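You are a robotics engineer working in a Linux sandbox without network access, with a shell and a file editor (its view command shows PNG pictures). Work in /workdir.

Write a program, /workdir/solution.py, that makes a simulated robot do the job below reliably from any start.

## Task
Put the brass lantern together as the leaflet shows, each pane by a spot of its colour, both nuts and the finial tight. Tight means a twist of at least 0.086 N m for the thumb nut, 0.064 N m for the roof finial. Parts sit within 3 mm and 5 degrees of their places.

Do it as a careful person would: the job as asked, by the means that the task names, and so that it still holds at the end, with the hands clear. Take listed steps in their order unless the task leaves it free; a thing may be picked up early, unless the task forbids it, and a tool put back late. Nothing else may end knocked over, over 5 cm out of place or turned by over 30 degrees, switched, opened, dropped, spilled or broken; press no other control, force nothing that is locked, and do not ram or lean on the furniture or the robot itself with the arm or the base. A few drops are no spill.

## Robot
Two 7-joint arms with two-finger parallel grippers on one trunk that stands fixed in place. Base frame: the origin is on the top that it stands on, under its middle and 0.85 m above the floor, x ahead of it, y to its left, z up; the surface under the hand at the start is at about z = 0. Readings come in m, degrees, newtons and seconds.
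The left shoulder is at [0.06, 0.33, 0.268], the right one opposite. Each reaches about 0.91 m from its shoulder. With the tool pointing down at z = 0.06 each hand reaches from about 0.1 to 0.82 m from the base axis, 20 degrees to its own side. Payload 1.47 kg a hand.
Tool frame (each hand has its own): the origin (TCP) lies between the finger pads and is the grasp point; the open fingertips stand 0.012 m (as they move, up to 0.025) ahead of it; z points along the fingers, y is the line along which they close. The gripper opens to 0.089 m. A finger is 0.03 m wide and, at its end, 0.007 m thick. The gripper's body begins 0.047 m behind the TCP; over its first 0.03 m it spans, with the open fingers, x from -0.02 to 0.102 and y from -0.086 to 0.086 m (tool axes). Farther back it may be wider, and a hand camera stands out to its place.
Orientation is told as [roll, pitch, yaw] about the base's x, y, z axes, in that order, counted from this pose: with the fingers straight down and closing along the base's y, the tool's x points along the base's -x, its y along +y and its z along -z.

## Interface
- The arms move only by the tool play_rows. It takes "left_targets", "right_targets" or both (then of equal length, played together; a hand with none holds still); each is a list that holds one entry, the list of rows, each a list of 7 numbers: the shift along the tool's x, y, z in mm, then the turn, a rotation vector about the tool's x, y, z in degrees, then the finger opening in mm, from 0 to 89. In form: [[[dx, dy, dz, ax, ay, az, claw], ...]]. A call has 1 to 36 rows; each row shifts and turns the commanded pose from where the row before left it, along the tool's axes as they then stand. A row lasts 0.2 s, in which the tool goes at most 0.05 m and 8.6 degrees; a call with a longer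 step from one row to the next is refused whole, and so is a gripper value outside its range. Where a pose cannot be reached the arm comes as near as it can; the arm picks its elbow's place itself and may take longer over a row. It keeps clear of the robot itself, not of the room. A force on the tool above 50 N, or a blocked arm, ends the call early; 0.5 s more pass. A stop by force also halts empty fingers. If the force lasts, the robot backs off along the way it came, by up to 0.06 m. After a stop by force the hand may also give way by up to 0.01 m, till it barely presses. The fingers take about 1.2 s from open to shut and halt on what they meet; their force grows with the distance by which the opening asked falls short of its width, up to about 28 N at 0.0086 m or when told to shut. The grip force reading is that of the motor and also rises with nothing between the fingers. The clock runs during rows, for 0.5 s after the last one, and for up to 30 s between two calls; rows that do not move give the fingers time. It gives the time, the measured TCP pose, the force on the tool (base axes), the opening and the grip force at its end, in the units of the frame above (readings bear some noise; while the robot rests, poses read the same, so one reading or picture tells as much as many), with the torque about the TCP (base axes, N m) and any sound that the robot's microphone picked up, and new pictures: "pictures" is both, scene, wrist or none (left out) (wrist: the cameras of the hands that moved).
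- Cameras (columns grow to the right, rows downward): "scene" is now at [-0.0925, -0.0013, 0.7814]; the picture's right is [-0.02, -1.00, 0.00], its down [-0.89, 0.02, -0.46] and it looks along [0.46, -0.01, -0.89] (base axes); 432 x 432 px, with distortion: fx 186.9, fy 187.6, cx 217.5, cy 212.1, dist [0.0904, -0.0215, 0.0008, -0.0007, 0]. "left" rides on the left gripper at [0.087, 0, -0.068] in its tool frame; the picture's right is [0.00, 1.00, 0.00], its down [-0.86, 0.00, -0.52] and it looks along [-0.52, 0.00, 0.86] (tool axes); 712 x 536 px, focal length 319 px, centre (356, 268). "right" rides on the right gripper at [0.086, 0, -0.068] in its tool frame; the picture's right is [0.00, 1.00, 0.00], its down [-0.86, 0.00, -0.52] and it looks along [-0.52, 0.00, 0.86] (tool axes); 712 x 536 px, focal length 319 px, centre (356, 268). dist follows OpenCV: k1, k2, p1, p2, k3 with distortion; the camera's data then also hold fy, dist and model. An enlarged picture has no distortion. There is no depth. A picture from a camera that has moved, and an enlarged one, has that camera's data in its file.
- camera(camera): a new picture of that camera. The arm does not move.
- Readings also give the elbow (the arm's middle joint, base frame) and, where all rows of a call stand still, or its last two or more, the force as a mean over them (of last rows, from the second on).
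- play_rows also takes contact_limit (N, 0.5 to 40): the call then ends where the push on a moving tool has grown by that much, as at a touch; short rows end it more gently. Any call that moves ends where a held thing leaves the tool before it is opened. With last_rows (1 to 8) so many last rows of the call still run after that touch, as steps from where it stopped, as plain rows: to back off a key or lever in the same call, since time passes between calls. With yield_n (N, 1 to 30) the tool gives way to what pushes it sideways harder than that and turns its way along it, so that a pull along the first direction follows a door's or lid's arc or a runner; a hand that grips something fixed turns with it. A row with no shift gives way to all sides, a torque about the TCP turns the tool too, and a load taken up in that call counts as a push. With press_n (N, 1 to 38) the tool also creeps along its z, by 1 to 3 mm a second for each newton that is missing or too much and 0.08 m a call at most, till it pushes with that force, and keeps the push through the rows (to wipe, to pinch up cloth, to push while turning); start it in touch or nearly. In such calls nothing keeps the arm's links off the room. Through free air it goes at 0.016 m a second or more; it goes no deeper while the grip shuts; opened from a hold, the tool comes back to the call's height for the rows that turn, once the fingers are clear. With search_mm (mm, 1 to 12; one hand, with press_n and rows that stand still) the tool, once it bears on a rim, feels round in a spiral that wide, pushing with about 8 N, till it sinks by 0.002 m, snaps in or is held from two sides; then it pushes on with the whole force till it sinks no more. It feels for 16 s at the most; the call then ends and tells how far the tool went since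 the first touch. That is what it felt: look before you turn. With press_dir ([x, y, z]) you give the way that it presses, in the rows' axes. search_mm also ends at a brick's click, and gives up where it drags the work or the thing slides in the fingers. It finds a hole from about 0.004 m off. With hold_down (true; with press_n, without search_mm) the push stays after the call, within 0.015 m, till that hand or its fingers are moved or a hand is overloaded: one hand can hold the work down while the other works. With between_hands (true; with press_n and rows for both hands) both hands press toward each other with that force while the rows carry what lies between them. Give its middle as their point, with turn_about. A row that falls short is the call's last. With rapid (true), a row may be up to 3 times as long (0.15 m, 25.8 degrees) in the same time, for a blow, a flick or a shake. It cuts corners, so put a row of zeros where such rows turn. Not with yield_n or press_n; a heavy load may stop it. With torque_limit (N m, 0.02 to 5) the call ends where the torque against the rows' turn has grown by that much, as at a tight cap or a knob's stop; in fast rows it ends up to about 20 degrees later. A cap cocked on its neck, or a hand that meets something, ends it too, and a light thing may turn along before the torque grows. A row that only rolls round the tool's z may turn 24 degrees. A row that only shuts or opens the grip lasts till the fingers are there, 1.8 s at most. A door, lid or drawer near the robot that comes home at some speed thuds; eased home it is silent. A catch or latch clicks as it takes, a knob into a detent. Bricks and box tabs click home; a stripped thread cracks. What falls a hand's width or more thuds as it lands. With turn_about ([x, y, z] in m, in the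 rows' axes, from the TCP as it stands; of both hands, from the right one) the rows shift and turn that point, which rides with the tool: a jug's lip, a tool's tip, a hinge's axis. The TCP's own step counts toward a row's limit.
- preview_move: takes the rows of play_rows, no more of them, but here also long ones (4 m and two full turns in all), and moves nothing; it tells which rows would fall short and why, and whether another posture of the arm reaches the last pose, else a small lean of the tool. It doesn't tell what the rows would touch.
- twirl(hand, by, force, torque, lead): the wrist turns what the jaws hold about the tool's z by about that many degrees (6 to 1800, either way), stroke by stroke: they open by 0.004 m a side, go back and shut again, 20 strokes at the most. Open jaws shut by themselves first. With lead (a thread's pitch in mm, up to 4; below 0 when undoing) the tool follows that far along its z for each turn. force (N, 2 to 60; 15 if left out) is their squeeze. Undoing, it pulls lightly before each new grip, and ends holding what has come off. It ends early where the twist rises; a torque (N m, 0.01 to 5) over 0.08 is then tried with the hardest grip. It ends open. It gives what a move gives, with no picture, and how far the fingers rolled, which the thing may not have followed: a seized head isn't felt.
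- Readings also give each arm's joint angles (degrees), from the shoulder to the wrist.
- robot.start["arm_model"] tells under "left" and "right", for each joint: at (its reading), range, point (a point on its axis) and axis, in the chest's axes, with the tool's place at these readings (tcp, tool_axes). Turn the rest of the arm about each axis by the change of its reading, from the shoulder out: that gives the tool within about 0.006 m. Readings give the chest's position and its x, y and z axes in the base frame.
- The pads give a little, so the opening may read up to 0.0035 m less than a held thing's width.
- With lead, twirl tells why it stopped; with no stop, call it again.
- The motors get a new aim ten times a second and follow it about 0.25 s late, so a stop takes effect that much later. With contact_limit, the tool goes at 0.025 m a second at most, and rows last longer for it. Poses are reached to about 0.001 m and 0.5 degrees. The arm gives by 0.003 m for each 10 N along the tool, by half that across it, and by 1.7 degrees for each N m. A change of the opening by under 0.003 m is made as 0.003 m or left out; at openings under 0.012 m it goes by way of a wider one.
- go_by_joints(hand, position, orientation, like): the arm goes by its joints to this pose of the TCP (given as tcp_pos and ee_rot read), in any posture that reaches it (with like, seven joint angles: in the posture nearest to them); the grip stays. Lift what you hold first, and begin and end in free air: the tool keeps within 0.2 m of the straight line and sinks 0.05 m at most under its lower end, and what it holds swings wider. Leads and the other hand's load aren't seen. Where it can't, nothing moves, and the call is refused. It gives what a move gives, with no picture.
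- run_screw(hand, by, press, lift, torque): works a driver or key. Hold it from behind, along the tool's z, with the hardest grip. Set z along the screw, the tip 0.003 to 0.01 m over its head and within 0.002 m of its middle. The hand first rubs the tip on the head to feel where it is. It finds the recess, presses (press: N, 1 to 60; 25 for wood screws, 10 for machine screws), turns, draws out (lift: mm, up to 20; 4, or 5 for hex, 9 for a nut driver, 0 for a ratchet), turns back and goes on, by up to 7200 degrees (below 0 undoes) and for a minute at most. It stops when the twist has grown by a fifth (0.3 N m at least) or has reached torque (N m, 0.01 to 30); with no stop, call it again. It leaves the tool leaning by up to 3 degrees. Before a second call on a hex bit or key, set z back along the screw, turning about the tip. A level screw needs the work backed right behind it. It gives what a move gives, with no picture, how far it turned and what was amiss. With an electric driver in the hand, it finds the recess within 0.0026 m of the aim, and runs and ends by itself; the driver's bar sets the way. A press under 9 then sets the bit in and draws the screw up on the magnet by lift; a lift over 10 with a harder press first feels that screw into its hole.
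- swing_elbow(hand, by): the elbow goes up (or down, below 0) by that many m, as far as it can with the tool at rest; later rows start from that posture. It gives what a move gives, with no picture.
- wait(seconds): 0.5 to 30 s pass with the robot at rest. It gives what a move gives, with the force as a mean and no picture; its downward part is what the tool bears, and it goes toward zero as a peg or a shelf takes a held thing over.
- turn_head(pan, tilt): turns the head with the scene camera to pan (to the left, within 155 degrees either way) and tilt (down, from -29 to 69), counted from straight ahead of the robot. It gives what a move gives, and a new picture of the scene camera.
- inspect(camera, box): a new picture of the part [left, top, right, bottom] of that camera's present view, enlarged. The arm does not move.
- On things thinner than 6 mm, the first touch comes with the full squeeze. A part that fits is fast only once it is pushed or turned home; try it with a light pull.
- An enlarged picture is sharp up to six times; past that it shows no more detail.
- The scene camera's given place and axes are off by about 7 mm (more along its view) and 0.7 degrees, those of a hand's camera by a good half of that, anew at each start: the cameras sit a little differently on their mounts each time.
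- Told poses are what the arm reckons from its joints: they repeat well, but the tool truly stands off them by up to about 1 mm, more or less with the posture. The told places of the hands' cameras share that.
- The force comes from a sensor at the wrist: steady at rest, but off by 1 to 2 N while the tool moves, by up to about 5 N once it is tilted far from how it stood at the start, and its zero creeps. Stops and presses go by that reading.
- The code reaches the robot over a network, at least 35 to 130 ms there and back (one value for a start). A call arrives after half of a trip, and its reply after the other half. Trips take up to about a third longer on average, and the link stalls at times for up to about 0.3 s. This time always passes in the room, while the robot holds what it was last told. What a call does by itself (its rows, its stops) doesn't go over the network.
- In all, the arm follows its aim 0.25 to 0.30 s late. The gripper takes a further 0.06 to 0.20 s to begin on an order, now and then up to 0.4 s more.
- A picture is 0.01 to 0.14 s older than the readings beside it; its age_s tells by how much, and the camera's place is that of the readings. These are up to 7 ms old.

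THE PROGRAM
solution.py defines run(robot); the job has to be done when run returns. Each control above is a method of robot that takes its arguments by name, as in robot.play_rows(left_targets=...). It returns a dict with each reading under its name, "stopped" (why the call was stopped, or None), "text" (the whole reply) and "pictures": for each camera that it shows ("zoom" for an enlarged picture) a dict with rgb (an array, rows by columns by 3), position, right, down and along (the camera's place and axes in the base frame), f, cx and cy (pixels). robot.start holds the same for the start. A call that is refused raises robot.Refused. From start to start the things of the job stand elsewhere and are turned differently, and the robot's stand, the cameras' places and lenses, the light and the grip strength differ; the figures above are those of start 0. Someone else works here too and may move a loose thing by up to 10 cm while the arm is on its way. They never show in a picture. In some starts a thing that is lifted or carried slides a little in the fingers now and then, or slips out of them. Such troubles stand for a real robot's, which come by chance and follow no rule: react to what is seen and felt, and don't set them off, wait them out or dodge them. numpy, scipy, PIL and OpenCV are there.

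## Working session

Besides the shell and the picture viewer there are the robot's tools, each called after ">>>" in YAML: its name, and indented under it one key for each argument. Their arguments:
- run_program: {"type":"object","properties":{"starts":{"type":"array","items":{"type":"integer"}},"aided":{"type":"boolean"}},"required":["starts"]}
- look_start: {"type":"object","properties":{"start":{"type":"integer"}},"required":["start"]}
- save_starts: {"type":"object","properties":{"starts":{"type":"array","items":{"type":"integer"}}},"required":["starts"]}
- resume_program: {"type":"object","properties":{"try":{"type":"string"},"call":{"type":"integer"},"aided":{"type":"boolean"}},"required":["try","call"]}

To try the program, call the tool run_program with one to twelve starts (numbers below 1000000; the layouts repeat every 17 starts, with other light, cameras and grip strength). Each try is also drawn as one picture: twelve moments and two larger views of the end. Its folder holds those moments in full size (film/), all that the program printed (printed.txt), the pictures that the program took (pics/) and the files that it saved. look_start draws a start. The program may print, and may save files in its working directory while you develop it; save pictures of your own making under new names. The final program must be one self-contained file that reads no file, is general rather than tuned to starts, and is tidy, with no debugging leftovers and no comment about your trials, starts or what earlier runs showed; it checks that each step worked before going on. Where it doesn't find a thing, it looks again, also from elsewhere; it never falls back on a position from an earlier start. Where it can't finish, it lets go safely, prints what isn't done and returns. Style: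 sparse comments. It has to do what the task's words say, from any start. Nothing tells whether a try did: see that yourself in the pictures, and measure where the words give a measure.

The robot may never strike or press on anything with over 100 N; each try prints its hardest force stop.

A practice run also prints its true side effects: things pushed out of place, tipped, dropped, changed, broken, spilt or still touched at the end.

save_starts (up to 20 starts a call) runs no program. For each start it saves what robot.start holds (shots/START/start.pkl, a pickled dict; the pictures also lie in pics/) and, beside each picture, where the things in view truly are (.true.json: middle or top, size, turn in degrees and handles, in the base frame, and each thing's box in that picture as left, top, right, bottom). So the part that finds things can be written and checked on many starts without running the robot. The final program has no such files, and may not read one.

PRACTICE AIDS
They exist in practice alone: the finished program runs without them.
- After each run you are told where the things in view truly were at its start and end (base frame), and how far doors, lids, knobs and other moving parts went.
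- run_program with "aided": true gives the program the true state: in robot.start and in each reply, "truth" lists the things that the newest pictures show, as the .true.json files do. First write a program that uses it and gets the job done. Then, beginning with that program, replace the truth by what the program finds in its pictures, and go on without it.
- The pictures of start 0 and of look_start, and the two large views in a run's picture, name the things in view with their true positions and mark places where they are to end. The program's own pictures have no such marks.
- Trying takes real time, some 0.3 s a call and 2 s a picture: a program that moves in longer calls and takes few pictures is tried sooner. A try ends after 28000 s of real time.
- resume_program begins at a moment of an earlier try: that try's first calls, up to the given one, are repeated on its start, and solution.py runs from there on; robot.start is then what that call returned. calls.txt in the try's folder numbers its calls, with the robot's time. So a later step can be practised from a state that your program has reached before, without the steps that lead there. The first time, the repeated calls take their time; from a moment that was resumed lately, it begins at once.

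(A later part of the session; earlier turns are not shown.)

>>> run_program:
  starts: [1,3,6,9,11,13]

```text
start 1: the program ran to its end; ended at 129 s after 112 calls; force stops 0; side effects: none; picture: runs/013_start1/film.png
truly, at the start (base frame, m): lantern base middle [0.34, -0.098, 0.075], turned -15.0 degrees; candle cup middle [0.204, 0.039, 0.024], turned -91.0 degrees; short candle middle [0.26, 0.321, 0.025], turned 74.0 degrees; lantern column middle [0.203, 0.245, 0.05], turned -91.0 degrees; lantern column middle [0.202, 0.2, 0.05], turned -91.0 degrees; lantern column middle [0.201, 0.155, 0.05], turned -91.0 degrees; lantern column middle [0.253, 0.244, 0.05], turned -91.0 degrees; lantern column middle [0.252, 0.199, 0.05], turned -91.0 degrees; lantern column middle [0.251, 0.154, 0.05], turned -91.0 degrees; slotted crown middle [0.325, 0.087, 0.024], turned -91.0 degrees; red pane middle [0.184, -0.295, 0.059], turned -91.0 degrees; green pane middle [0.226, -0.221, 0.059], turned -91.0 degrees; blue pane middle [0.264, -0.297, 0.059], turned -91.0 degrees; red pane middle [0.266, -0.222, 0.059], turned -91.0 degrees; green pane middle [0.224, -0.296, 0.059], turned -91.0 degrees; blue pane middle [0.186, -0.22, 0.059], turned -91.0 degrees
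truly, at the end (base frame, m): lantern base middle [0.34, -0.098, 0.075], turned -15.0 degrees; candle cup middle [0.204, 0.039, 0.024], turned -91.0 degrees; short candle middle [0.26, 0.321, 0.025], turned 74.0 degrees; lantern column middle [0.203, 0.245, 0.05], turned -91.0 degrees; lantern column middle [0.202, 0.2, 0.05], turned -91.0 degrees; lantern column middle [0.201, 0.155, 0.05], turned -91.0 degrees; lantern column middle [0.253, 0.244, 0.05], turned -91.0 degrees; lantern column middle [0.252, 0.199, 0.05], turned -91.0 degrees; lantern column middle [0.251, 0.154, 0.05], turned -91.0 degrees; slotted crown middle [0.325, 0.087, 0.024], turned -91.0 degrees; red pane middle [0.184, -0.295, 0.059], turned -91.0 degrees; green pane middle [0.226, -0.221, 0.059], turned -91.0 degrees; blue pane middle [0.264, -0.297, 0.059], turned -91.0 degrees; red pane middle [0.266, -0.222, 0.059], turned -91.0 degrees; green pane middle [0.224, -0.296, 0.059], turned -91.0 degrees; blue pane middle [0.186, -0.22, 0.059], turned -91.0 degrees
76/86 calib right [-1.0 2.1 2.7 -0.2 -0.1 -0.0] [0.3399 -0.0974 0.0121] [0.7 0.68 0.65 0.69] 0.6768 
112/129 calib left [1.7 1.2 -8.7 0.2 0.2 0.1] [0.3404 -0.0991 0.0120] [0.73 0.69 0.68 0.69] 2.173 
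112/129 search [('roof', ([0.392, -0.412, 0.046], 7)) ('finial', ([0.116, -0.435, 0.014], 91)) ('nut', ([0.388, -0.239, 0.022], 84)) ('green pane', None) ('nut', ([0.296, -0.283, 0.021], 85))] 
112/129 board [0.2828 -0.0856] [0.1198 0.3672] [blue red green blue red green] 
112/129 SAVED 12.52 
......................................................................
......................................................................
......................................................................
......................................................................
......................................................................
......................................................................
......................................................................
......................................................................
......................................................................
......................................................................
......................................................................
......................................................................
......................................................................
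......................................................................
......................................................................
......................................................................
......................................................................
......................................................................
......................................................................
......................................................................
......................................................................
......................................................................

start 3: the program ran to its end; ended at 115 s after 113 calls; force stops 0; side effects: none; picture: runs/013_start3/film.png
truly, at the start (base frame, m): lantern base middle [0.292, 0.065, 0.075], turned -90.0 degrees; candle cup middle [0.16, 0.195, 0.019], turned -152.0 degrees; short candle middle [0.217, 0.468, 0.011], turned 180.0 degrees; lantern column middle [0.207, 0.395, 0.05], turned -90.0 degrees; lantern column middle [0.207, 0.35, 0.05], turned -90.0 degrees; lantern column middle [0.207, 0.305, 0.05], turned -90.0 degrees; lantern column middle [0.257, 0.395, 0.05], turned -90.0 degrees; lantern column middle [0.257, 0.35, 0.05], turned -90.0 degrees; lantern column middle [0.257, 0.305, 0.05], turned -90.0 degrees; slotted crown middle [0.332, 0.24, 0.024], turned -90.0 degrees; red pane middle [0.198, -0.145, 0.059], turned -90.0 degrees; green pane middle [0.238, -0.07, 0.059], turned -90.0 degrees; blue pane middle [0.278, -0.145, 0.059], turned -90.0 degrees; red pane middle [0.278, -0.07, 0.059], turned -90.0 degrees; green pane middle [0.238, -0.145, 0.059], turned -90.0 degrees; blue pane middle [0.198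, -0.07, 0.059], turned -90.0 degrees
truly, at the end (base frame, m): lantern base middle [0.292, 0.065, 0.075], turned -90.0 degrees; candle cup middle [0.16, 0.195, 0.019], turned -152.0 degrees; short candle middle [0.217, 0.468, 0.011], turned 180.0 degrees; lantern column middle [0.207, 0.395, 0.05], turned -90.0 degrees; lantern column middle [0.207, 0.35, 0.05], turned -90.0 degrees; lantern column middle [0.207, 0.305, 0.05], turned -90.0 degrees; lantern column middle [0.257, 0.395, 0.05], turned -90.0 degrees; lantern column middle [0.257, 0.35, 0.05], turned -90.0 degrees; lantern column middle [0.257, 0.305, 0.05], turned -90.0 degrees; slotted crown middle [0.332, 0.24, 0.024], turned -90.0 degrees; red pane middle [0.198, -0.145, 0.059], turned -90.0 degrees; green pane middle [0.238, -0.07, 0.059], turned -90.0 degrees; blue pane middle [0.278, -0.145, 0.059], turned -90.0 degrees; red pane middle [0.278, -0.07, 0.059], turned -90.0 degrees; green pane middle [0.238, -0.145, 0.059], turned -90.0 degrees; blue pane middle [0.198, -0.07, 0.059], turned -90.0 degrees
77/76 calib right [-0.5 0.6 -7.5 0.1 -0.3 -0.2] [0.2917 0.0650 0.0121] [0.73 0.75 0.73 0.73] 1.873 
113/115 calib left [-1.7 -4.4 -4.1 0.0 -0.1 -0.0] [0.2922 0.0646 0.0122] [0.72 0.71 0.72 0.75] 1.1 
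113/115 search [('roof', ([0.417, -0.253, 0.047], 7)) ('cup', ([0.161, 0.194, 0.018], 35)) ('finial', ([0.211, -0.205, 0.027], 91)) ('nut', ([0.401, -0.039, 0.024], 86)) ('candle', ([0.218, 0.471, 0.01], 89)) ('red pane', None) ('nut', ([0.462, -0.084, 0.011], 85))] 
113/115 board [0.2925 0.0637] [0.1195 0.3677] [blue red green blue red green] 
113/115 SAVED 13.43 
......................................................................
......................................................................
......................................................................
......................................................................
......................................................................
......................................................................
......................................................................
......................................................................
......................................................................
......................................................................
......................................................................
......................................................................
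......................................................................
......................................................................
......................................................................
......................................................................
......................................................................
......................................................................
......................................................................
......................................................................
......................................................................
......................................................................

start 6: the program ran to its end; ended at 121 s after 113 calls; force stops 0; side effects: none; picture: runs/013_start6/film.png
truly, at the start (base frame, m): lantern base middle [0.292, 0.015, 0.075], turned -90.0 degrees; candle cup middle [0.404, -0.05, 0.024], turned -50.0 degrees; short candle middle [0.203, 0.422, 0.011], turned 0.0 degrees; lantern column middle [0.207, 0.345, 0.05], turned -90.0 degrees; lantern column middle [0.207, 0.3, 0.05], turned -90.0 degrees; lantern column middle [0.207, 0.255, 0.05], turned -90.0 degrees; lantern column middle [0.257, 0.345, 0.05], turned -90.0 degrees; lantern column middle [0.257, 0.3, 0.05], turned -90.0 degrees; lantern column middle [0.257, 0.255, 0.05], turned -90.0 degrees; slotted crown middle [0.332, 0.19, 0.024], turned -90.0 degrees; red pane middle [0.198, -0.195, 0.059], turned -90.0 degrees; green pane middle [0.238, -0.12, 0.059], turned -90.0 degrees; blue pane middle [0.278, -0.195, 0.059], turned -90.0 degrees; red pane middle [0.278, -0.12, 0.059], turned -90.0 degrees; green pane middle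 [0.238, -0.195, 0.059], turned -90.0 degrees; blue pane middle [0.198, -0.12, 0.059], turned -90.0 degrees
truly, at the end (base frame, m): lantern base middle [0.292, 0.015, 0.075], turned -90.0 degrees; candle cup middle [0.404, -0.05, 0.024], turned -50.0 degrees; short candle middle [0.203, 0.422, 0.011], turned 0.0 degrees; lantern column middle [0.207, 0.345, 0.05], turned -90.0 degrees; lantern column middle [0.207, 0.3, 0.05], turned -90.0 degrees; lantern column middle [0.207, 0.255, 0.05], turned -90.0 degrees; lantern column middle [0.257, 0.345, 0.05], turned -90.0 degrees; lantern column middle [0.257, 0.3, 0.05], turned -90.0 degrees; lantern column middle [0.257, 0.255, 0.05], turned -90.0 degrees; slotted crown middle [0.332, 0.19, 0.024], turned -90.0 degrees; red pane middle [0.198, -0.195, 0.059], turned -90.0 degrees; green pane middle [0.238, -0.12, 0.059], turned -90.0 degrees; blue pane middle [0.278, -0.195, 0.059], turned -90.0 degrees; red pane middle [0.278, -0.12, 0.059], turned -90.0 degrees; green pane middle [0.238, -0.195, 0.059], turned -90.0 degrees; blue pane middle [0.198, -0.12, 0.059], turned -90.0 degrees
77/79 calib right [-4.4 3.7 -4.3 0.2 -0.2 -0.0] [0.2923 0.0152 0.0121] [0.72 0.75 0.71 0.73] 1.102 
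113/120 calib left [7.0 0.8 2.7 -0.6 -0.0 -0.2] [0.2923 0.0153 0.0122] [0.68 0.67 0.65 0.69] 1.754 
113/120 search [('roof', ([0.396, -0.32, 0.048], 8)) ('finial', ([0.138, -0.234, 0.015], 91)) ('nut', ([0.475, -0.231, 0.01], 91)) ('candle', ([0.202, 0.427, 0.01], 89)) ('nut', ([0.336, -0.165, 0.022], 84))] 
113/120 board [0.2925 0.0165] [0.1195 0.3685] [blue red green blue red green] 
113/120 SAVED 12.72 
......................................................................
......................................................................
......................................................................
......................................................................
......................................................................
......................................................................
......................................................................
......................................................................
......................................................................
......................................................................
......................................................................
......................................................................
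......................................................................
......................................................................
......................................................................
......................................................................
......................................................................
......................................................................
......................................................................
......................................................................
......................................................................
......................................................................

start 9: the program ran to its end; ended at 116 s after 113 calls; force stops 0; side effects: none; picture: runs/013_start9/film.png
truly, at the start (base frame, m): lantern base middle [0.224, 0.023, 0.075], turned -176.0 degrees; candle cup middle [0.443, -0.136, 0.016], turned 96.0 degrees; short candle middle [0.212, 0.2, 0.037], turned -90.0 degrees; lantern column middle [0.207, 0.345, 0.05], turned -90.0 degrees; lantern column middle [0.207, 0.3, 0.05], turned -90.0 degrees; lantern column middle [0.207, 0.255, 0.05], turned -90.0 degrees; lantern column middle [0.257, 0.345, 0.05], turned -90.0 degrees; lantern column middle [0.257, 0.3, 0.05], turned -90.0 degrees; lantern column middle [0.257, 0.255, 0.05], turned -90.0 degrees; slotted crown middle [0.332, 0.19, 0.024], turned -90.0 degrees; red pane middle [0.198, -0.195, 0.059], turned -90.0 degrees; green pane middle [0.238, -0.12, 0.059], turned -90.0 degrees; blue pane middle [0.278, -0.195, 0.059], turned -90.0 degrees; red pane middle [0.278, -0.12, 0.059], turned -90.0 degrees; green pane middle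 [0.238, -0.195, 0.059], turned -90.0 degrees; blue pane middle [0.198, -0.12, 0.059], turned -90.0 degrees
truly, at the end (base frame, m): lantern base middle [0.224, 0.023, 0.075], turned -176.0 degrees; candle cup middle [0.443, -0.136, 0.016], turned 96.0 degrees; short candle middle [0.212, 0.2, 0.037], turned -90.0 degrees; lantern column middle [0.207, 0.345, 0.05], turned -90.0 degrees; lantern column middle [0.207, 0.3, 0.05], turned -90.0 degrees; lantern column middle [0.207, 0.255, 0.05], turned -90.0 degrees; lantern column middle [0.257, 0.345, 0.05], turned -90.0 degrees; lantern column middle [0.257, 0.3, 0.05], turned -90.0 degrees; lantern column middle [0.257, 0.255, 0.05], turned -90.0 degrees; slotted crown middle [0.332, 0.19, 0.024], turned -90.0 degrees; red pane middle [0.198, -0.195, 0.059], turned -90.0 degrees; green pane middle [0.238, -0.12, 0.059], turned -90.0 degrees; blue pane middle [0.278, -0.195, 0.059], turned -90.0 degrees; red pane middle [0.278, -0.12, 0.059], turned -90.0 degrees; green pane middle [0.238, -0.195, 0.059], turned -90.0 degrees; blue pane middle [0.198, -0.12, 0.059], turned -90.0 degrees
77/75 calib right [-3.2 -1.8 -4.6 -0.4 -0.2 -0.1] [0.2241 0.0233 0.0121] [0.67 0.68 0.7 0.66] 1.147 
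113/116 calib left [-2.1 1.1 -3.5 0.1 0.4 0.3] [0.2247 0.0239 0.0121] [0.68 0.69 0.72 0.7] 0.8758 
113/116 search [('roof', ([0.409, -0.333, 0.046], 7)) ('cup', ([0.444, -0.136, 0.015], 91)) ('finial', ([0.214, -0.348, 0.026], 92)) ('nut', ([0.334, -0.036, 0.021], 87)) ('nut', ([0.31, -0.183, 0.021], 87))] 
113/116 board [0.2925 0.0159] [0.1197 0.3679] [blue red green blue red green] 
113/116 SAVED 11.89 
......................................................................
......................................................................
......................................................................
......................................................................
......................................................................
......................................................................
......................................................................
......................................................................
......................................................................
......................................................................
......................................................................
......................................................................
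......................................................................
......................................................................
......................................................................
......................................................................
......................................................................
......................................................................
......................................................................
......................................................................
......................................................................
......................................................................

start 11: the program ran to its end; ended at 118 s after 112 calls; force stops 0; side effects: none; picture: runs/013_start11/film.png
truly, at the start (base frame, m): lantern base middle [0.428, -0.003, 0.073], turned -111.0 degrees; candle cup middle [0.263, 0.058, 0.024], turned -9.0 degrees; short candle middle [0.32, 0.363, 0.037], turned -19.0 degrees; lantern column middle [0.207, 0.345, 0.05], turned -90.0 degrees; lantern column middle [0.207, 0.3, 0.05], turned -90.0 degrees; lantern column middle [0.207, 0.255, 0.05], turned -90.0 degrees; lantern column middle [0.257, 0.345, 0.05], turned -90.0 degrees; lantern column middle [0.257, 0.3, 0.05], turned -90.0 degrees; lantern column middle [0.257, 0.255, 0.05], turned -90.0 degrees; slotted crown middle [0.332, 0.19, 0.024], turned -90.0 degrees; red pane middle [0.198, -0.195, 0.059], turned -90.0 degrees; green pane middle [0.238, -0.12, 0.059], turned -90.0 degrees; blue pane middle [0.278, -0.195, 0.059], turned -90.0 degrees; red pane middle [0.278, -0.12, 0.059], turned -90.0 degrees; green pane middle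 [0.238, -0.195, 0.059], turned -90.0 degrees; blue pane middle [0.198, -0.12, 0.059], turned -90.0 degrees
truly, at the end (base frame, m): lantern base middle [0.428, -0.003, 0.073], turned -111.0 degrees; candle cup middle [0.263, 0.058, 0.024], turned -9.0 degrees; short candle middle [0.32, 0.363, 0.037], turned -19.0 degrees; lantern column middle [0.207, 0.345, 0.05], turned -90.0 degrees; lantern column middle [0.207, 0.3, 0.05], turned -90.0 degrees; lantern column middle [0.207, 0.255, 0.05], turned -90.0 degrees; lantern column middle [0.257, 0.345, 0.05], turned -90.0 degrees; lantern column middle [0.257, 0.3, 0.05], turned -90.0 degrees; lantern column middle [0.257, 0.255, 0.05], turned -90.0 degrees; slotted crown middle [0.332, 0.19, 0.024], turned -90.0 degrees; red pane middle [0.198, -0.195, 0.059], turned -90.0 degrees; green pane middle [0.238, -0.12, 0.059], turned -90.0 degrees; blue pane middle [0.278, -0.195, 0.059], turned -90.0 degrees; red pane middle [0.278, -0.12, 0.059], turned -90.0 degrees; green pane middle [0.238, -0.195, 0.059], turned -90.0 degrees; blue pane middle [0.198, -0.12, 0.059], turned -90.0 degrees
76/78 calib right [-1.4 -2.6 -5.5 0.1 -0.0 0.0] [0.4197 -0.0030 0.0116] [0.68 0.66 0.64 0.66] 1.481 
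112/118 calib left [1.8 -4.9 3.1 0.3 -0.0 -0.1] [0.4196 -0.0018 0.0116] [0.72 0.69 0.68 0.68] 1.226 
112/118 search [('finial', ([0.126, -0.235, 0.015], 90)) ('nut', ([0.358, -0.18, 0.021], 86)) ('nut', ([0.445, -0.114, 0.008], 87))] 
112/118 board [0.2918 0.0165] [0.1203 0.3670] [green blue red green blue red] 
112/118 SAVED 13.26 
......................................................................
......................................................................
......................................................................
......................................................................
......................................................................
......................................................................
......................................................................
......................................................................
......................................................................
......................................................................
......................................................................
......................................................................
......................................................................
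......................................................................
......................................................................
......................................................................
......................................................................
......................................................................
......................................................................
......................................................................
......................................................................
......................................................................

start 13: the program ran to its end; ended at 118 s after 113 calls; force stops 0; side effects: none; picture: runs/013_start13/film.png
truly, at the start (base frame, m): lantern base middle [0.229, -0.11, 0.075], turned -2.0 degrees; candle cup middle [0.407, -0.124, 0.024], turned -78.0 degrees; short candle middle [0.306, 0.321, 0.011], turned -180.0 degrees; lantern column middle [0.207, 0.245, 0.05], turned -90.0 degrees; lantern column middle [0.207, 0.2, 0.05], turned -90.0 degrees; lantern column middle [0.207, 0.155, 0.05], turned -90.0 degrees; lantern column middle [0.257, 0.245, 0.05], turned -90.0 degrees; lantern column middle [0.257, 0.2, 0.05], turned -90.0 degrees; lantern column middle [0.257, 0.155, 0.05], turned -90.0 degrees; slotted crown middle [0.332, 0.09, 0.024], turned -90.0 degrees; red pane middle [0.198, -0.295, 0.059], turned -90.0 degrees; green pane middle [0.238, -0.22, 0.059], turned -90.0 degrees; blue pane middle [0.278, -0.295, 0.059], turned -90.0 degrees; red pane middle [0.278, -0.22, 0.059], turned -90.0 degrees; green pane middle [0.238, -0.295, 0.059], turned -90.0 degrees; blue pane middle [0.198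, -0.22, 0.059], turned -90.0 degrees
truly, at the end (base frame, m): lantern base middle [0.229, -0.11, 0.075], turned -2.0 degrees; candle cup middle [0.407, -0.124, 0.024], turned -78.0 degrees; short candle middle [0.306, 0.321, 0.011], turned -180.0 degrees; lantern column middle [0.207, 0.245, 0.05], turned -90.0 degrees; lantern column middle [0.207, 0.2, 0.05], turned -90.0 degrees; lantern column middle [0.207, 0.155, 0.05], turned -90.0 degrees; lantern column middle [0.257, 0.245, 0.05], turned -90.0 degrees; lantern column middle [0.257, 0.2, 0.05], turned -90.0 degrees; lantern column middle [0.257, 0.155, 0.05], turned -90.0 degrees; slotted crown middle [0.332, 0.09, 0.024], turned -90.0 degrees; red pane middle [0.198, -0.295, 0.059], turned -90.0 degrees; green pane middle [0.238, -0.22, 0.059], turned -90.0 degrees; blue pane middle [0.278, -0.295, 0.059], turned -90.0 degrees; red pane middle [0.278, -0.22, 0.059], turned -90.0 degrees; green pane middle [0.238, -0.295, 0.059], turned -90.0 degrees; blue pane middle [0.198, -0.22, 0.059], turned -90.0 degrees
77/78 calib right [2.1 1.9 4.5 -0.0 0.1 0.0] [0.2287 -0.1096 0.0121] [0.7 0.63 0.68 0.69] 1.118 
113/118 calib left [-3.5 1.9 -2.4 -0.1 -0.3 -0.1] [0.2290 -0.1083 0.0121] [0.57 0.59 0.51 0.55] 0.886 
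113/118 search [('roof', ([0.38, -0.423, 0.045], 8)) ('finial', ([0.193, -0.436, 0.025], 90)) ('nut', ([0.388, -0.25, 0.023], 87)) ('candle', ([0.305, 0.326, 0.013], 86)) ('nut', ([0.4, -0.181, 0.022], 86))] 
113/118 board [0.2918 -0.0818] [0.1188 0.3677] [blue red green blue red green] 
113/118 SAVED 12.82 
......................................................................
......................................................................
......................................................................
......................................................................
......................................................................
......................................................................
......................................................................
......................................................................
......................................................................
......................................................................
......................................................................
......................................................................
......................................................................
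......................................................................
......................................................................
......................................................................
......................................................................
......................................................................
......................................................................
......................................................................
......................................................................
......................................................................
```

```bash
cd /workdir/runs; for d in 013_*; do echo $d; grep -v '^\.\.\.' $d/printed.txt | cut -c1-330; done
```

```text
013_start1
76/86 calib right [-1.0 2.1 2.7 -0.2 -0.1 -0.0] [0.3399 -0.0974 0.0121] [0.7 0.68 0.65 0.69] 0.6768 
112/129 calib left [1.7 1.2 -8.7 0.2 0.2 0.1] [0.3404 -0.0991 0.0120] [0.73 0.69 0.68 0.69] 2.173 
112/129 search [('roof', ([0.392, -0.412, 0.046], 7)) ('finial', ([0.116, -0.435, 0.014], 91)) ('nut', ([0.388, -0.239, 0.022], 84)) ('green pane', None) ('nut', ([0.296, -0.283, 0.021], 85))] 
112/129 board [0.2828 -0.0856] [0.1198 0.3672] [blue red green blue red green] 
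112/129 SAVED 12.52 
013_start11
76/78 calib right [-1.4 -2.6 -5.5 0.1 -0.0 0.0] [0.4197 -0.0030 0.0116] [0.68 0.66 0.64 0.66] 1.481 
112/118 calib left [1.8 -4.9 3.1 0.3 -0.0 -0.1] [0.4196 -0.0018 0.0116] [0.72 0.69 0.68 0.68] 1.226 
112/118 search [('finial', ([0.126, -0.235, 0.015], 90)) ('nut', ([0.358, -0.18, 0.021], 86)) ('nut', ([0.445, -0.114, 0.008], 87))] 
112/118 board [0.2918 0.0165] [0.1203 0.3670] [green blue red green blue red] 
112/118 SAVED 13.26 
013_start13
77/78 calib right [2.1 1.9 4.5 -0.0 0.1 0.0] [0.2287 -0.1096 0.0121] [0.7 0.63 0.68 0.69] 1.118 
113/118 calib left [-3.5 1.9 -2.4 -0.1 -0.3 -0.1] [0.2290 -0.1083 0.0121] [0.57 0.59 0.51 0.55] 0.886 
113/118 search [('roof', ([0.38, -0.423, 0.045], 8)) ('finial', ([0.193, -0.436, 0.025], 90)) ('nut', ([0.388, -0.25, 0.023], 87)) ('candle', ([0.305, 0.326, 0.013], 86)) ('nut', ([0.4, -0.181, 0.022], 86))] 
113/118 board [0.2918 -0.0818] [0.1188 0.3677] [blue red green blue red green] 
113/118 SAVED 12.82 
013_start3
77/76 calib right [-0.5 0.6 -7.5 0.1 -0.3 -0.2] [0.2917 0.0650 0.0121] [0.73 0.75 0.73 0.73] 1.873 
113/115 calib left [-1.7 -4.4 -4.1 0.0 -0.1 -0.0] [0.2922 0.0646 0.0122] [0.72 0.71 0.72 0.75] 1.1 
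113/115 search [('roof', ([0.417, -0.253, 0.047], 7)) ('cup', ([0.161, 0.194, 0.018], 35)) ('finial', ([0.211, -0.205, 0.027], 91)) ('nut', ([0.401, -0.039, 0.024], 86)) ('candle', ([0.218, 0.471, 0.01], 89)) ('red pane', None) ('nut', ([0.462, -0.084, 0.011], 85))] 
113/115 board [0.2925 0.0637] [0.1195 0.3677] [blue red green blue red green] 
113/115 SAVED 13.43 
013_start6
77/79 calib right [-4.4 3.7 -4.3 0.2 -0.2 -0.0] [0.2923 0.0152 0.0121] [0.72 0.75 0.71 0.73] 1.102 
113/120 calib left [7.0 0.8 2.7 -0.6 -0.0 -0.2] [0.2923 0.0153 0.0122] [0.68 0.67 0.65 0.69] 1.754 
113/120 search [('roof', ([0.396, -0.32, 0.048], 8)) ('finial', ([0.138, -0.234, 0.015], 91)) ('nut', ([0.475, -0.231, 0.01], 91)) ('candle', ([0.202, 0.427, 0.01], 89)) ('nut', ([0.336, -0.165, 0.022], 84))] 
113/120 board [0.2925 0.0165] [0.1195 0.3685] [blue red green blue red green] 
113/120 SAVED 12.72 
013_start9
77/75 calib right [-3.2 -1.8 -4.6 -0.4 -0.2 -0.1] [0.2241 0.0233 0.0121] [0.67 0.68 0.7 0.66] 1.147 
113/116 calib left [-2.1 1.1 -3.5 0.1 0.4 0.3] [0.2247 0.0239 0.0121] [0.68 0.69 0.72 0.7] 0.8758 
113/116 search [('roof', ([0.409, -0.333, 0.046], 7)) ('cup', ([0.444, -0.136, 0.015], 91)) ('finial', ([0.214, -0.348, 0.026], 92)) ('nut', ([0.334, -0.036, 0.021], 87)) ('nut', ([0.31, -0.183, 0.021], 87))] 
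113/116 board [0.2925 0.0159] [0.1197 0.3679] [blue red green blue red green] 
113/116 SAVED 11.89 
```

```bash
cd /workdir; wc -l dev/*.py; cat solution.py; cat dev/vis.py
```

```text
  160 dev/arm.py
    8 dev/data.py
   55 dev/dbg.py
   61 dev/dims.py
  206 dev/find.py
  368 dev/job.py
   28 dev/kin0.py
   60 dev/lib0.py
   13 dev/mont.py
   93 dev/parts.py
  159 dev/plan.py
   11 dev/show.py
   11 dev/t_c.py
   12 dev/t_c2.py
   13 dev/t_dbg.py
   42 dev/t_find.py
   12 dev/t_m2.py
    9 dev/t_mask.py
  287 dev/vis.py
 1608 total
import sys; sys.path.insert(0,'/workdir/dev')
from dbg import *
def run(robot):
    job=J.Job(Proxy(robot))
    try:
        job.get_ready(); save(job)
    except Exception: print(traceback.format_exc())
    print('\n'.join(['.'*70]*22))
import functools
import itertools

import cv2
import numpy as np
from scipy.optimize import least_squares
from scipy.spatial import cKDTree
from scipy.spatial.transform import Rotation

MM = 1e-3
UP = np.array([0., 0., 1.])
DOWN = np.diag([-1., 1., -1.])


# ---------------------------------------------------------------- geometry

def unit(v):
    v = np.asarray(v, float)
    return v / (np.linalg.norm(v, axis=-1, keepdims=True) + 1e-12)


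def turn(axis, degrees):
    return Rotation.from_rotvec(unit(axis) * np.radians(degrees)).as_matrix()


def frame(R=np.eye(3), p=(0, 0, 0)):
    T = np.eye(4)
    T[:3, :3], T[:3, 3] = R, p
    return T


def shift(x=0., y=0., z=0.):
    return frame(p=(x, y, z))


def spin(degrees):
    return frame(turn(UP, degrees))


def inv(T):
    return frame(T[:3, :3].T, -T[:3, :3].T @ T[:3, 3])


def apply(T, points):
    return np.asarray(points, float) @ T[:3, :3].T + T[:3, 3]


def twist(v):
    return frame(Rotation.from_rotvec(v[3:]).as_matrix(), v[:3])


def untwist(T):
    return np.r_[T[:3, 3], Rotation.from_matrix(T[:3, :3]).as_rotvec()]


def heading(v):
    return np.degrees(np.arctan2(v[1], v[0]))


def bearing(degrees):
    return turn(UP, degrees)[:, 0]


def wrap(degrees):
    return (degrees + 180) % 360 - 180


def angle(a, b):
    return np.degrees(np.arccos(np.clip(unit(a) @ unit(b), -1, 1)))


def apart(A, B):
    """Distance and angle between two poses."""
    step = untwist(inv(A) @ B)
    return np.linalg.norm(step[:3]), np.degrees(np.linalg.norm(step[3:]))


def align(a, b):
    """The shortest rotation that takes direction a to direction b."""
    axis = np.cross(a, b)
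    return turn(axis if np.linalg.norm(axis) > 1e-9 else np.cross(a, [.8, .6, 0]), angle(a, b))


def tool_axes(yaw, pitch=0., roll=0.):
    return Rotation.from_euler('xyz', [roll, pitch, yaw], degrees=True).as_matrix() @ DOWN


def spread(mm, degrees):
    """Standard deviations of a pose along and about its own axes."""
    return np.r_[np.broadcast_to(mm, 3) * MM, np.radians(np.broadcast_to(degrees, 3))]


# ---------------------------------------------------------------- shapes (mm)

def lathe(profile, sides=20):
    """Solid of revolution from (radius, height) pairs, foot first."""
    a = np.arange(sides) * 2 * np.pi / sides
    points = np.array([(r * np.cos(t), r * np.sin(t), z) for r, z in profile for t in a])
    faces = [list(range(sides))[::-1], list(range(len(points) - sides, len(points)))]
    for k, i in itertools.product(range(0, len(points) - sides, sides), range(sides)):
        j = (i + 1) % sides
        faces.append([k + i, k + j, k + sides + j, k + sides + i])
    return points * MM, faces


def box(x, y, z):
    points = [(x[i], y[j], h) for h in z for i, j in ((0, 0), (1, 0), (1, 1), (0, 1))]
    return np.array(points) * MM, lathe([(1, 0), (1, 1)], 4)[1]


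def circle(radius, z, sides=20):
    return lathe([(radius, z)], sides)[0], []


def placed(solid, T):
    return apply(T, solid[0]), solid[1]


class Shape:
    """Solids and painted rings, with the edges that a camera can see of them."""

    def __init__(self, *solids):
        self.solids = solids
        ends, normals, triangles = [], [], []
        for points, faces in solids:
            if not faces:
                ends += list(zip(points, np.roll(points, 1, 0)))
                normals += [(UP, -UP)] * len(points)
            beside = {}
            for face in faces:
                corners = points[face]
                normal = unit(np.cross(corners - corners[0], np.roll(corners, -1, 0) - corners[0]).sum(0) * 1e6)
                triangles += [corners[[0, i, i + 1]] for i in range(1, len(face) - 1)]
                for pair in zip(face, face[1:] + face[:1]):
                    beside.setdefault(tuple(sorted(pair)), []).append(normal)
            ends += [points[list(pair)] for pair in beside]
            normals += list(beside.values())
        self.ends, self.normals, self.triangles = np.array(ends), np.array(normals), np.array(triangles)
        self.crease = (self.normals[:, 0] * self.normals[:, 1]).sum(1) < .8
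        self.points = np.vstack([points for points, _ in solids])
        a, b, c = self.triangles.transpose(1, 0, 2)
        area = np.linalg.norm(np.cross(b - a, c - a), axis=1)
        random = np.random.default_rng(0)
        count = int(area.sum() / (2 * MM) ** 2) + 1
        cloud = np.einsum('ij,ijk->ik', random.dirichlet(np.ones(3), count),
                          self.triangles[random.choice(len(area), count, p=area / area.sum())])
        cloud = np.vstack([self.points, cloud])
        self.cloud = cloud[np.unique((cloud / (4 * MM)).round(), axis=0, return_index=True)[1]]


def hidden(eye, points, triangles):
    a, b, c = (triangles - eye).transpose(1, 0, 2)
    volume = (a * np.cross(b, c)).sum(1)
    front = volume < -1e-14
    a, b, c, volume = a[front], b[front], c[front], volume[front, None]
    rays = (points - eye).astype(np.float32)
    u, v, w = (rays @ (np.cross(p, q) / volume).T.astype(np.float32) for p, q in ((b, c), (c, a), (a, b)))
    beyond = 1 + .5 * MM / np.linalg.norm(rays, axis=1, keepdims=True)
    return ((np.minimum(np.minimum(u, v), w) >= 0) & (u + v + w > beyond)).any(1)


# ---------------------------------------------------------------- pictures

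def camera_pose(picture):
    axes = np.transpose([picture['right'], picture['down'], picture['along']])
    return frame(Rotation.from_matrix(axes).as_matrix(), picture['position'])


class View:
    """A picture with its camera pose and the (shape, pose) pairs that block its sight."""

    def __init__(self, picture, mount=np.eye(4), blockers=()):
        self.told = camera_pose(picture)
        self.pose = self.told @ mount
        self.f, self.centre = picture['f'], np.array([picture['cx'], picture['cy']]) - .5
        self.rgb = np.asarray(picture['rgb'])
        self.size = np.array(self.rgb.shape[1::-1])
        self.blockers = blockers
        smooth = cv2.GaussianBlur(self.rgb.astype(np.float32), (0, 0), 1.)
        light = cv2.GaussianBlur(smooth, (0, 0), 2.5) + 25
        dx, dy = (cv2.Scharr(smooth, -1, *d) / (32 * light) for d in ((1, 0), (0, 1)))
        dx, dy = (np.dstack([g.mean(2), g[..., 0] - g[..., 1], 1.5 * (g[..., 1] - g[..., 2])]) for g in (dx, dy))
        self.tensor = np.dstack([(dx * dx).sum(2), (dx * dy).sum(2), (dy * dy).sum(2)])
        self.noise = max(2.5 * np.sqrt(np.median(self.tensor[..., 0] + self.tensor[..., 2])), .012)

    @property
    def eye(self):
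        return self.pose[:3, 3]

    def project(self, points):
        p = apply(inv(self.pose), points)
        return p[..., :2] / np.maximum(p[..., 2:], MM) * self.f + self.centre

    def ground(self, pixels, z):
        p = (np.asarray(pixels, float) - self.centre) / self.f
        rays = np.concatenate([p, np.ones_like(p[..., :1])], -1) @ self.pose[:3, :3].T
        return self.eye + rays * (z - self.eye[2]) / np.minimum(rays[..., 2:], -.05)

    def pixel_size(self, point):
        return max(apply(inv(self.pose), point)[2], .02) / self.f

    def shows(self, points, margin=2):
        pixels = self.project(points)
        return ((pixels > margin) & (pixels < self.size - 1 - margin)).all(-1)

    def outline(self, shape, T, count=700, others=()):
        """Points on the visible edges, and their directions, in the shape's own frame."""
        eye = apply(inv(T), self.eye)
        facing = ((eye - shape.ends[:, :1]) * shape.normals).sum(2) > 0
        ends = shape.ends[(facing[:, 0] != facing[:, 1]) | shape.crease & facing.any(1)]
        pixels = self.project(apply(T, ends)).clip(-self.size, 2 * self.size)
        length = np.r_[0, np.cumsum(np.linalg.norm(pixels[:, 1] - pixels[:, 0], axis=1) + 1e-9)]
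        step = max(length[-1] / count, 2.)
        index, part = np.divmod(np.interp(np.arange(step / 2, length[-1], step), length, np.arange(len(length))), 1)
        ends = ends[index.astype(int)]
        points = ends[:, 0] + part[:, None] * (ends[:, 1] - ends[:, 0])
        world = apply(T, points)
        keep = self.shows(world, 4)
        blockers = np.vstack([apply(P, s.triangles) for s, P in ((shape, T), *self.blockers, *others)])
        keep[keep] = ~hidden(self.eye, world[keep], blockers)
        return points[keep], unit(ends[keep, 1] - ends[keep, 0])

    def across(self, points, directions):
        pixels = self.project(points)
        along = unit(self.project(points + .1 * MM * directions) - pixels)
        return pixels, along[:, ::-1] * [1, -1]

    def strength(self, pixels, normals):
        """Contrast across edges with these normals, in units of the picture's noise."""
        at = pixels.astype(np.float32)
        xx, xy, yy = cv2.remap(self.tensor, at[..., 0], at[..., 1], cv2.INTER_LINEAR).transpose(2, 0, 1)
        x, y = normals[..., 0], normals[..., 1]
        across = xx * x * x + 2 * xy * x * y + yy * y * y
        return np.sqrt(np.maximum(across - 3 * (xx + yy - across), 0)) / self.noise

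    def edges(self, pixels, normals, reach):
        """Offsets of the picture's edges along each normal, and how clear each is."""
        steps = np.arange(-reach - 1, reach + 2.)
        g = self.strength(pixels[:, None] + steps[:, None] * normals[:, None], normals[:, None])
        left, mid, right = g[:, :-2], g[:, 1:-1], g[:, 2:]
        peak = (mid > left) & (mid >= right)
        offsets = steps[1:-1] + peak * (right - left) / (2 * (2 * mid - left - right).clip(1e-6))
        return offsets, peak * mid ** 2 / (mid ** 2 + 2)


def fit(shape, T, views, prior, reach=4 * MM, others=(), pivot=np.eye(4), level=None, count=500):
    """Pose near T at which the shape's edges meet the pictures' edges, and the share of them that do.

    `prior` is the spread of T in the frame `pivot`; `level` gives the height of the ground that the shape rests on.
    """
    R = pivot[:3, :3].T
    slack = np.block([[R, R @ np.cross(np.eye(3), pivot[:3, 3]).T], [0 * R, R]]) / prior[:, None]
    expected, score = T, 0.
    for scale in (1, .4, .15, 0):
        found = []
        for view in views:
            points, directions = view.outline(shape, T, count, others)
            if len(points) > 10:
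                width = max(reach * scale / view.pixel_size(T[:3, 3]), 2.)
                pixels, normals = view.across(apply(T, points), directions @ T[:3, :3].T)
                found.append((view, points, pixels, normals, width, *view.edges(pixels, normals, int(1.5 * width) + 1)))
        if not found:
            return T, 0.
        for narrow in (.7, .6, .5, .4, .35, .3):
            H, g, hits = slack.T @ slack, -slack.T @ (untwist(inv(expected @ pivot) @ T @ pivot) / prior), []
            for view, points, pixels, normals, width, offsets, clear in found:
                sigma = max(width * narrow, .8)
                C = inv(view.pose) @ T
                p = apply(C, points)
                gap = offsets - ((p[:, :2] / p[:, 2:] * view.f + view.centre - pixels) * normals).sum(1)[:, None]
                odds = clear * np.exp(-.5 * (gap / sigma) ** 2)
                share = odds / (odds.sum(1, keepdims=True) + .15)
                d = np.c_[normals, -(normals * p[:, :2]).sum(1) / p[:, 2]] * view.f / p[:, 2:] @ C[:3, :3]
                J = np.c_[d, np.cross(points, d)]
                trust = min(1, 60 / len(points)) / sigma ** 2
                H += trust * (J.T * share.sum(1)) @ J
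                g += trust * J.T @ (share * gap).sum(1)
                hits.append((clear * np.exp(-.5 * (gap / 1.2) ** 2)).max(1))
            if level is not None:
                world = apply(T, shape.cloud)
                gaps = level(world) - world[:, 2]
                J = np.r_[T[2, :3], np.cross(shape.cloud[gaps > gaps.max() - MM].mean(0), T[2, :3])] / (1.5 * MM)
                H += np.outer(J, J)
                g += J * gaps.max() / (1.5 * MM)
            T = T @ twist(np.linalg.solve(H, g))
        score = np.concatenate(hits).mean()
    return T, score
```

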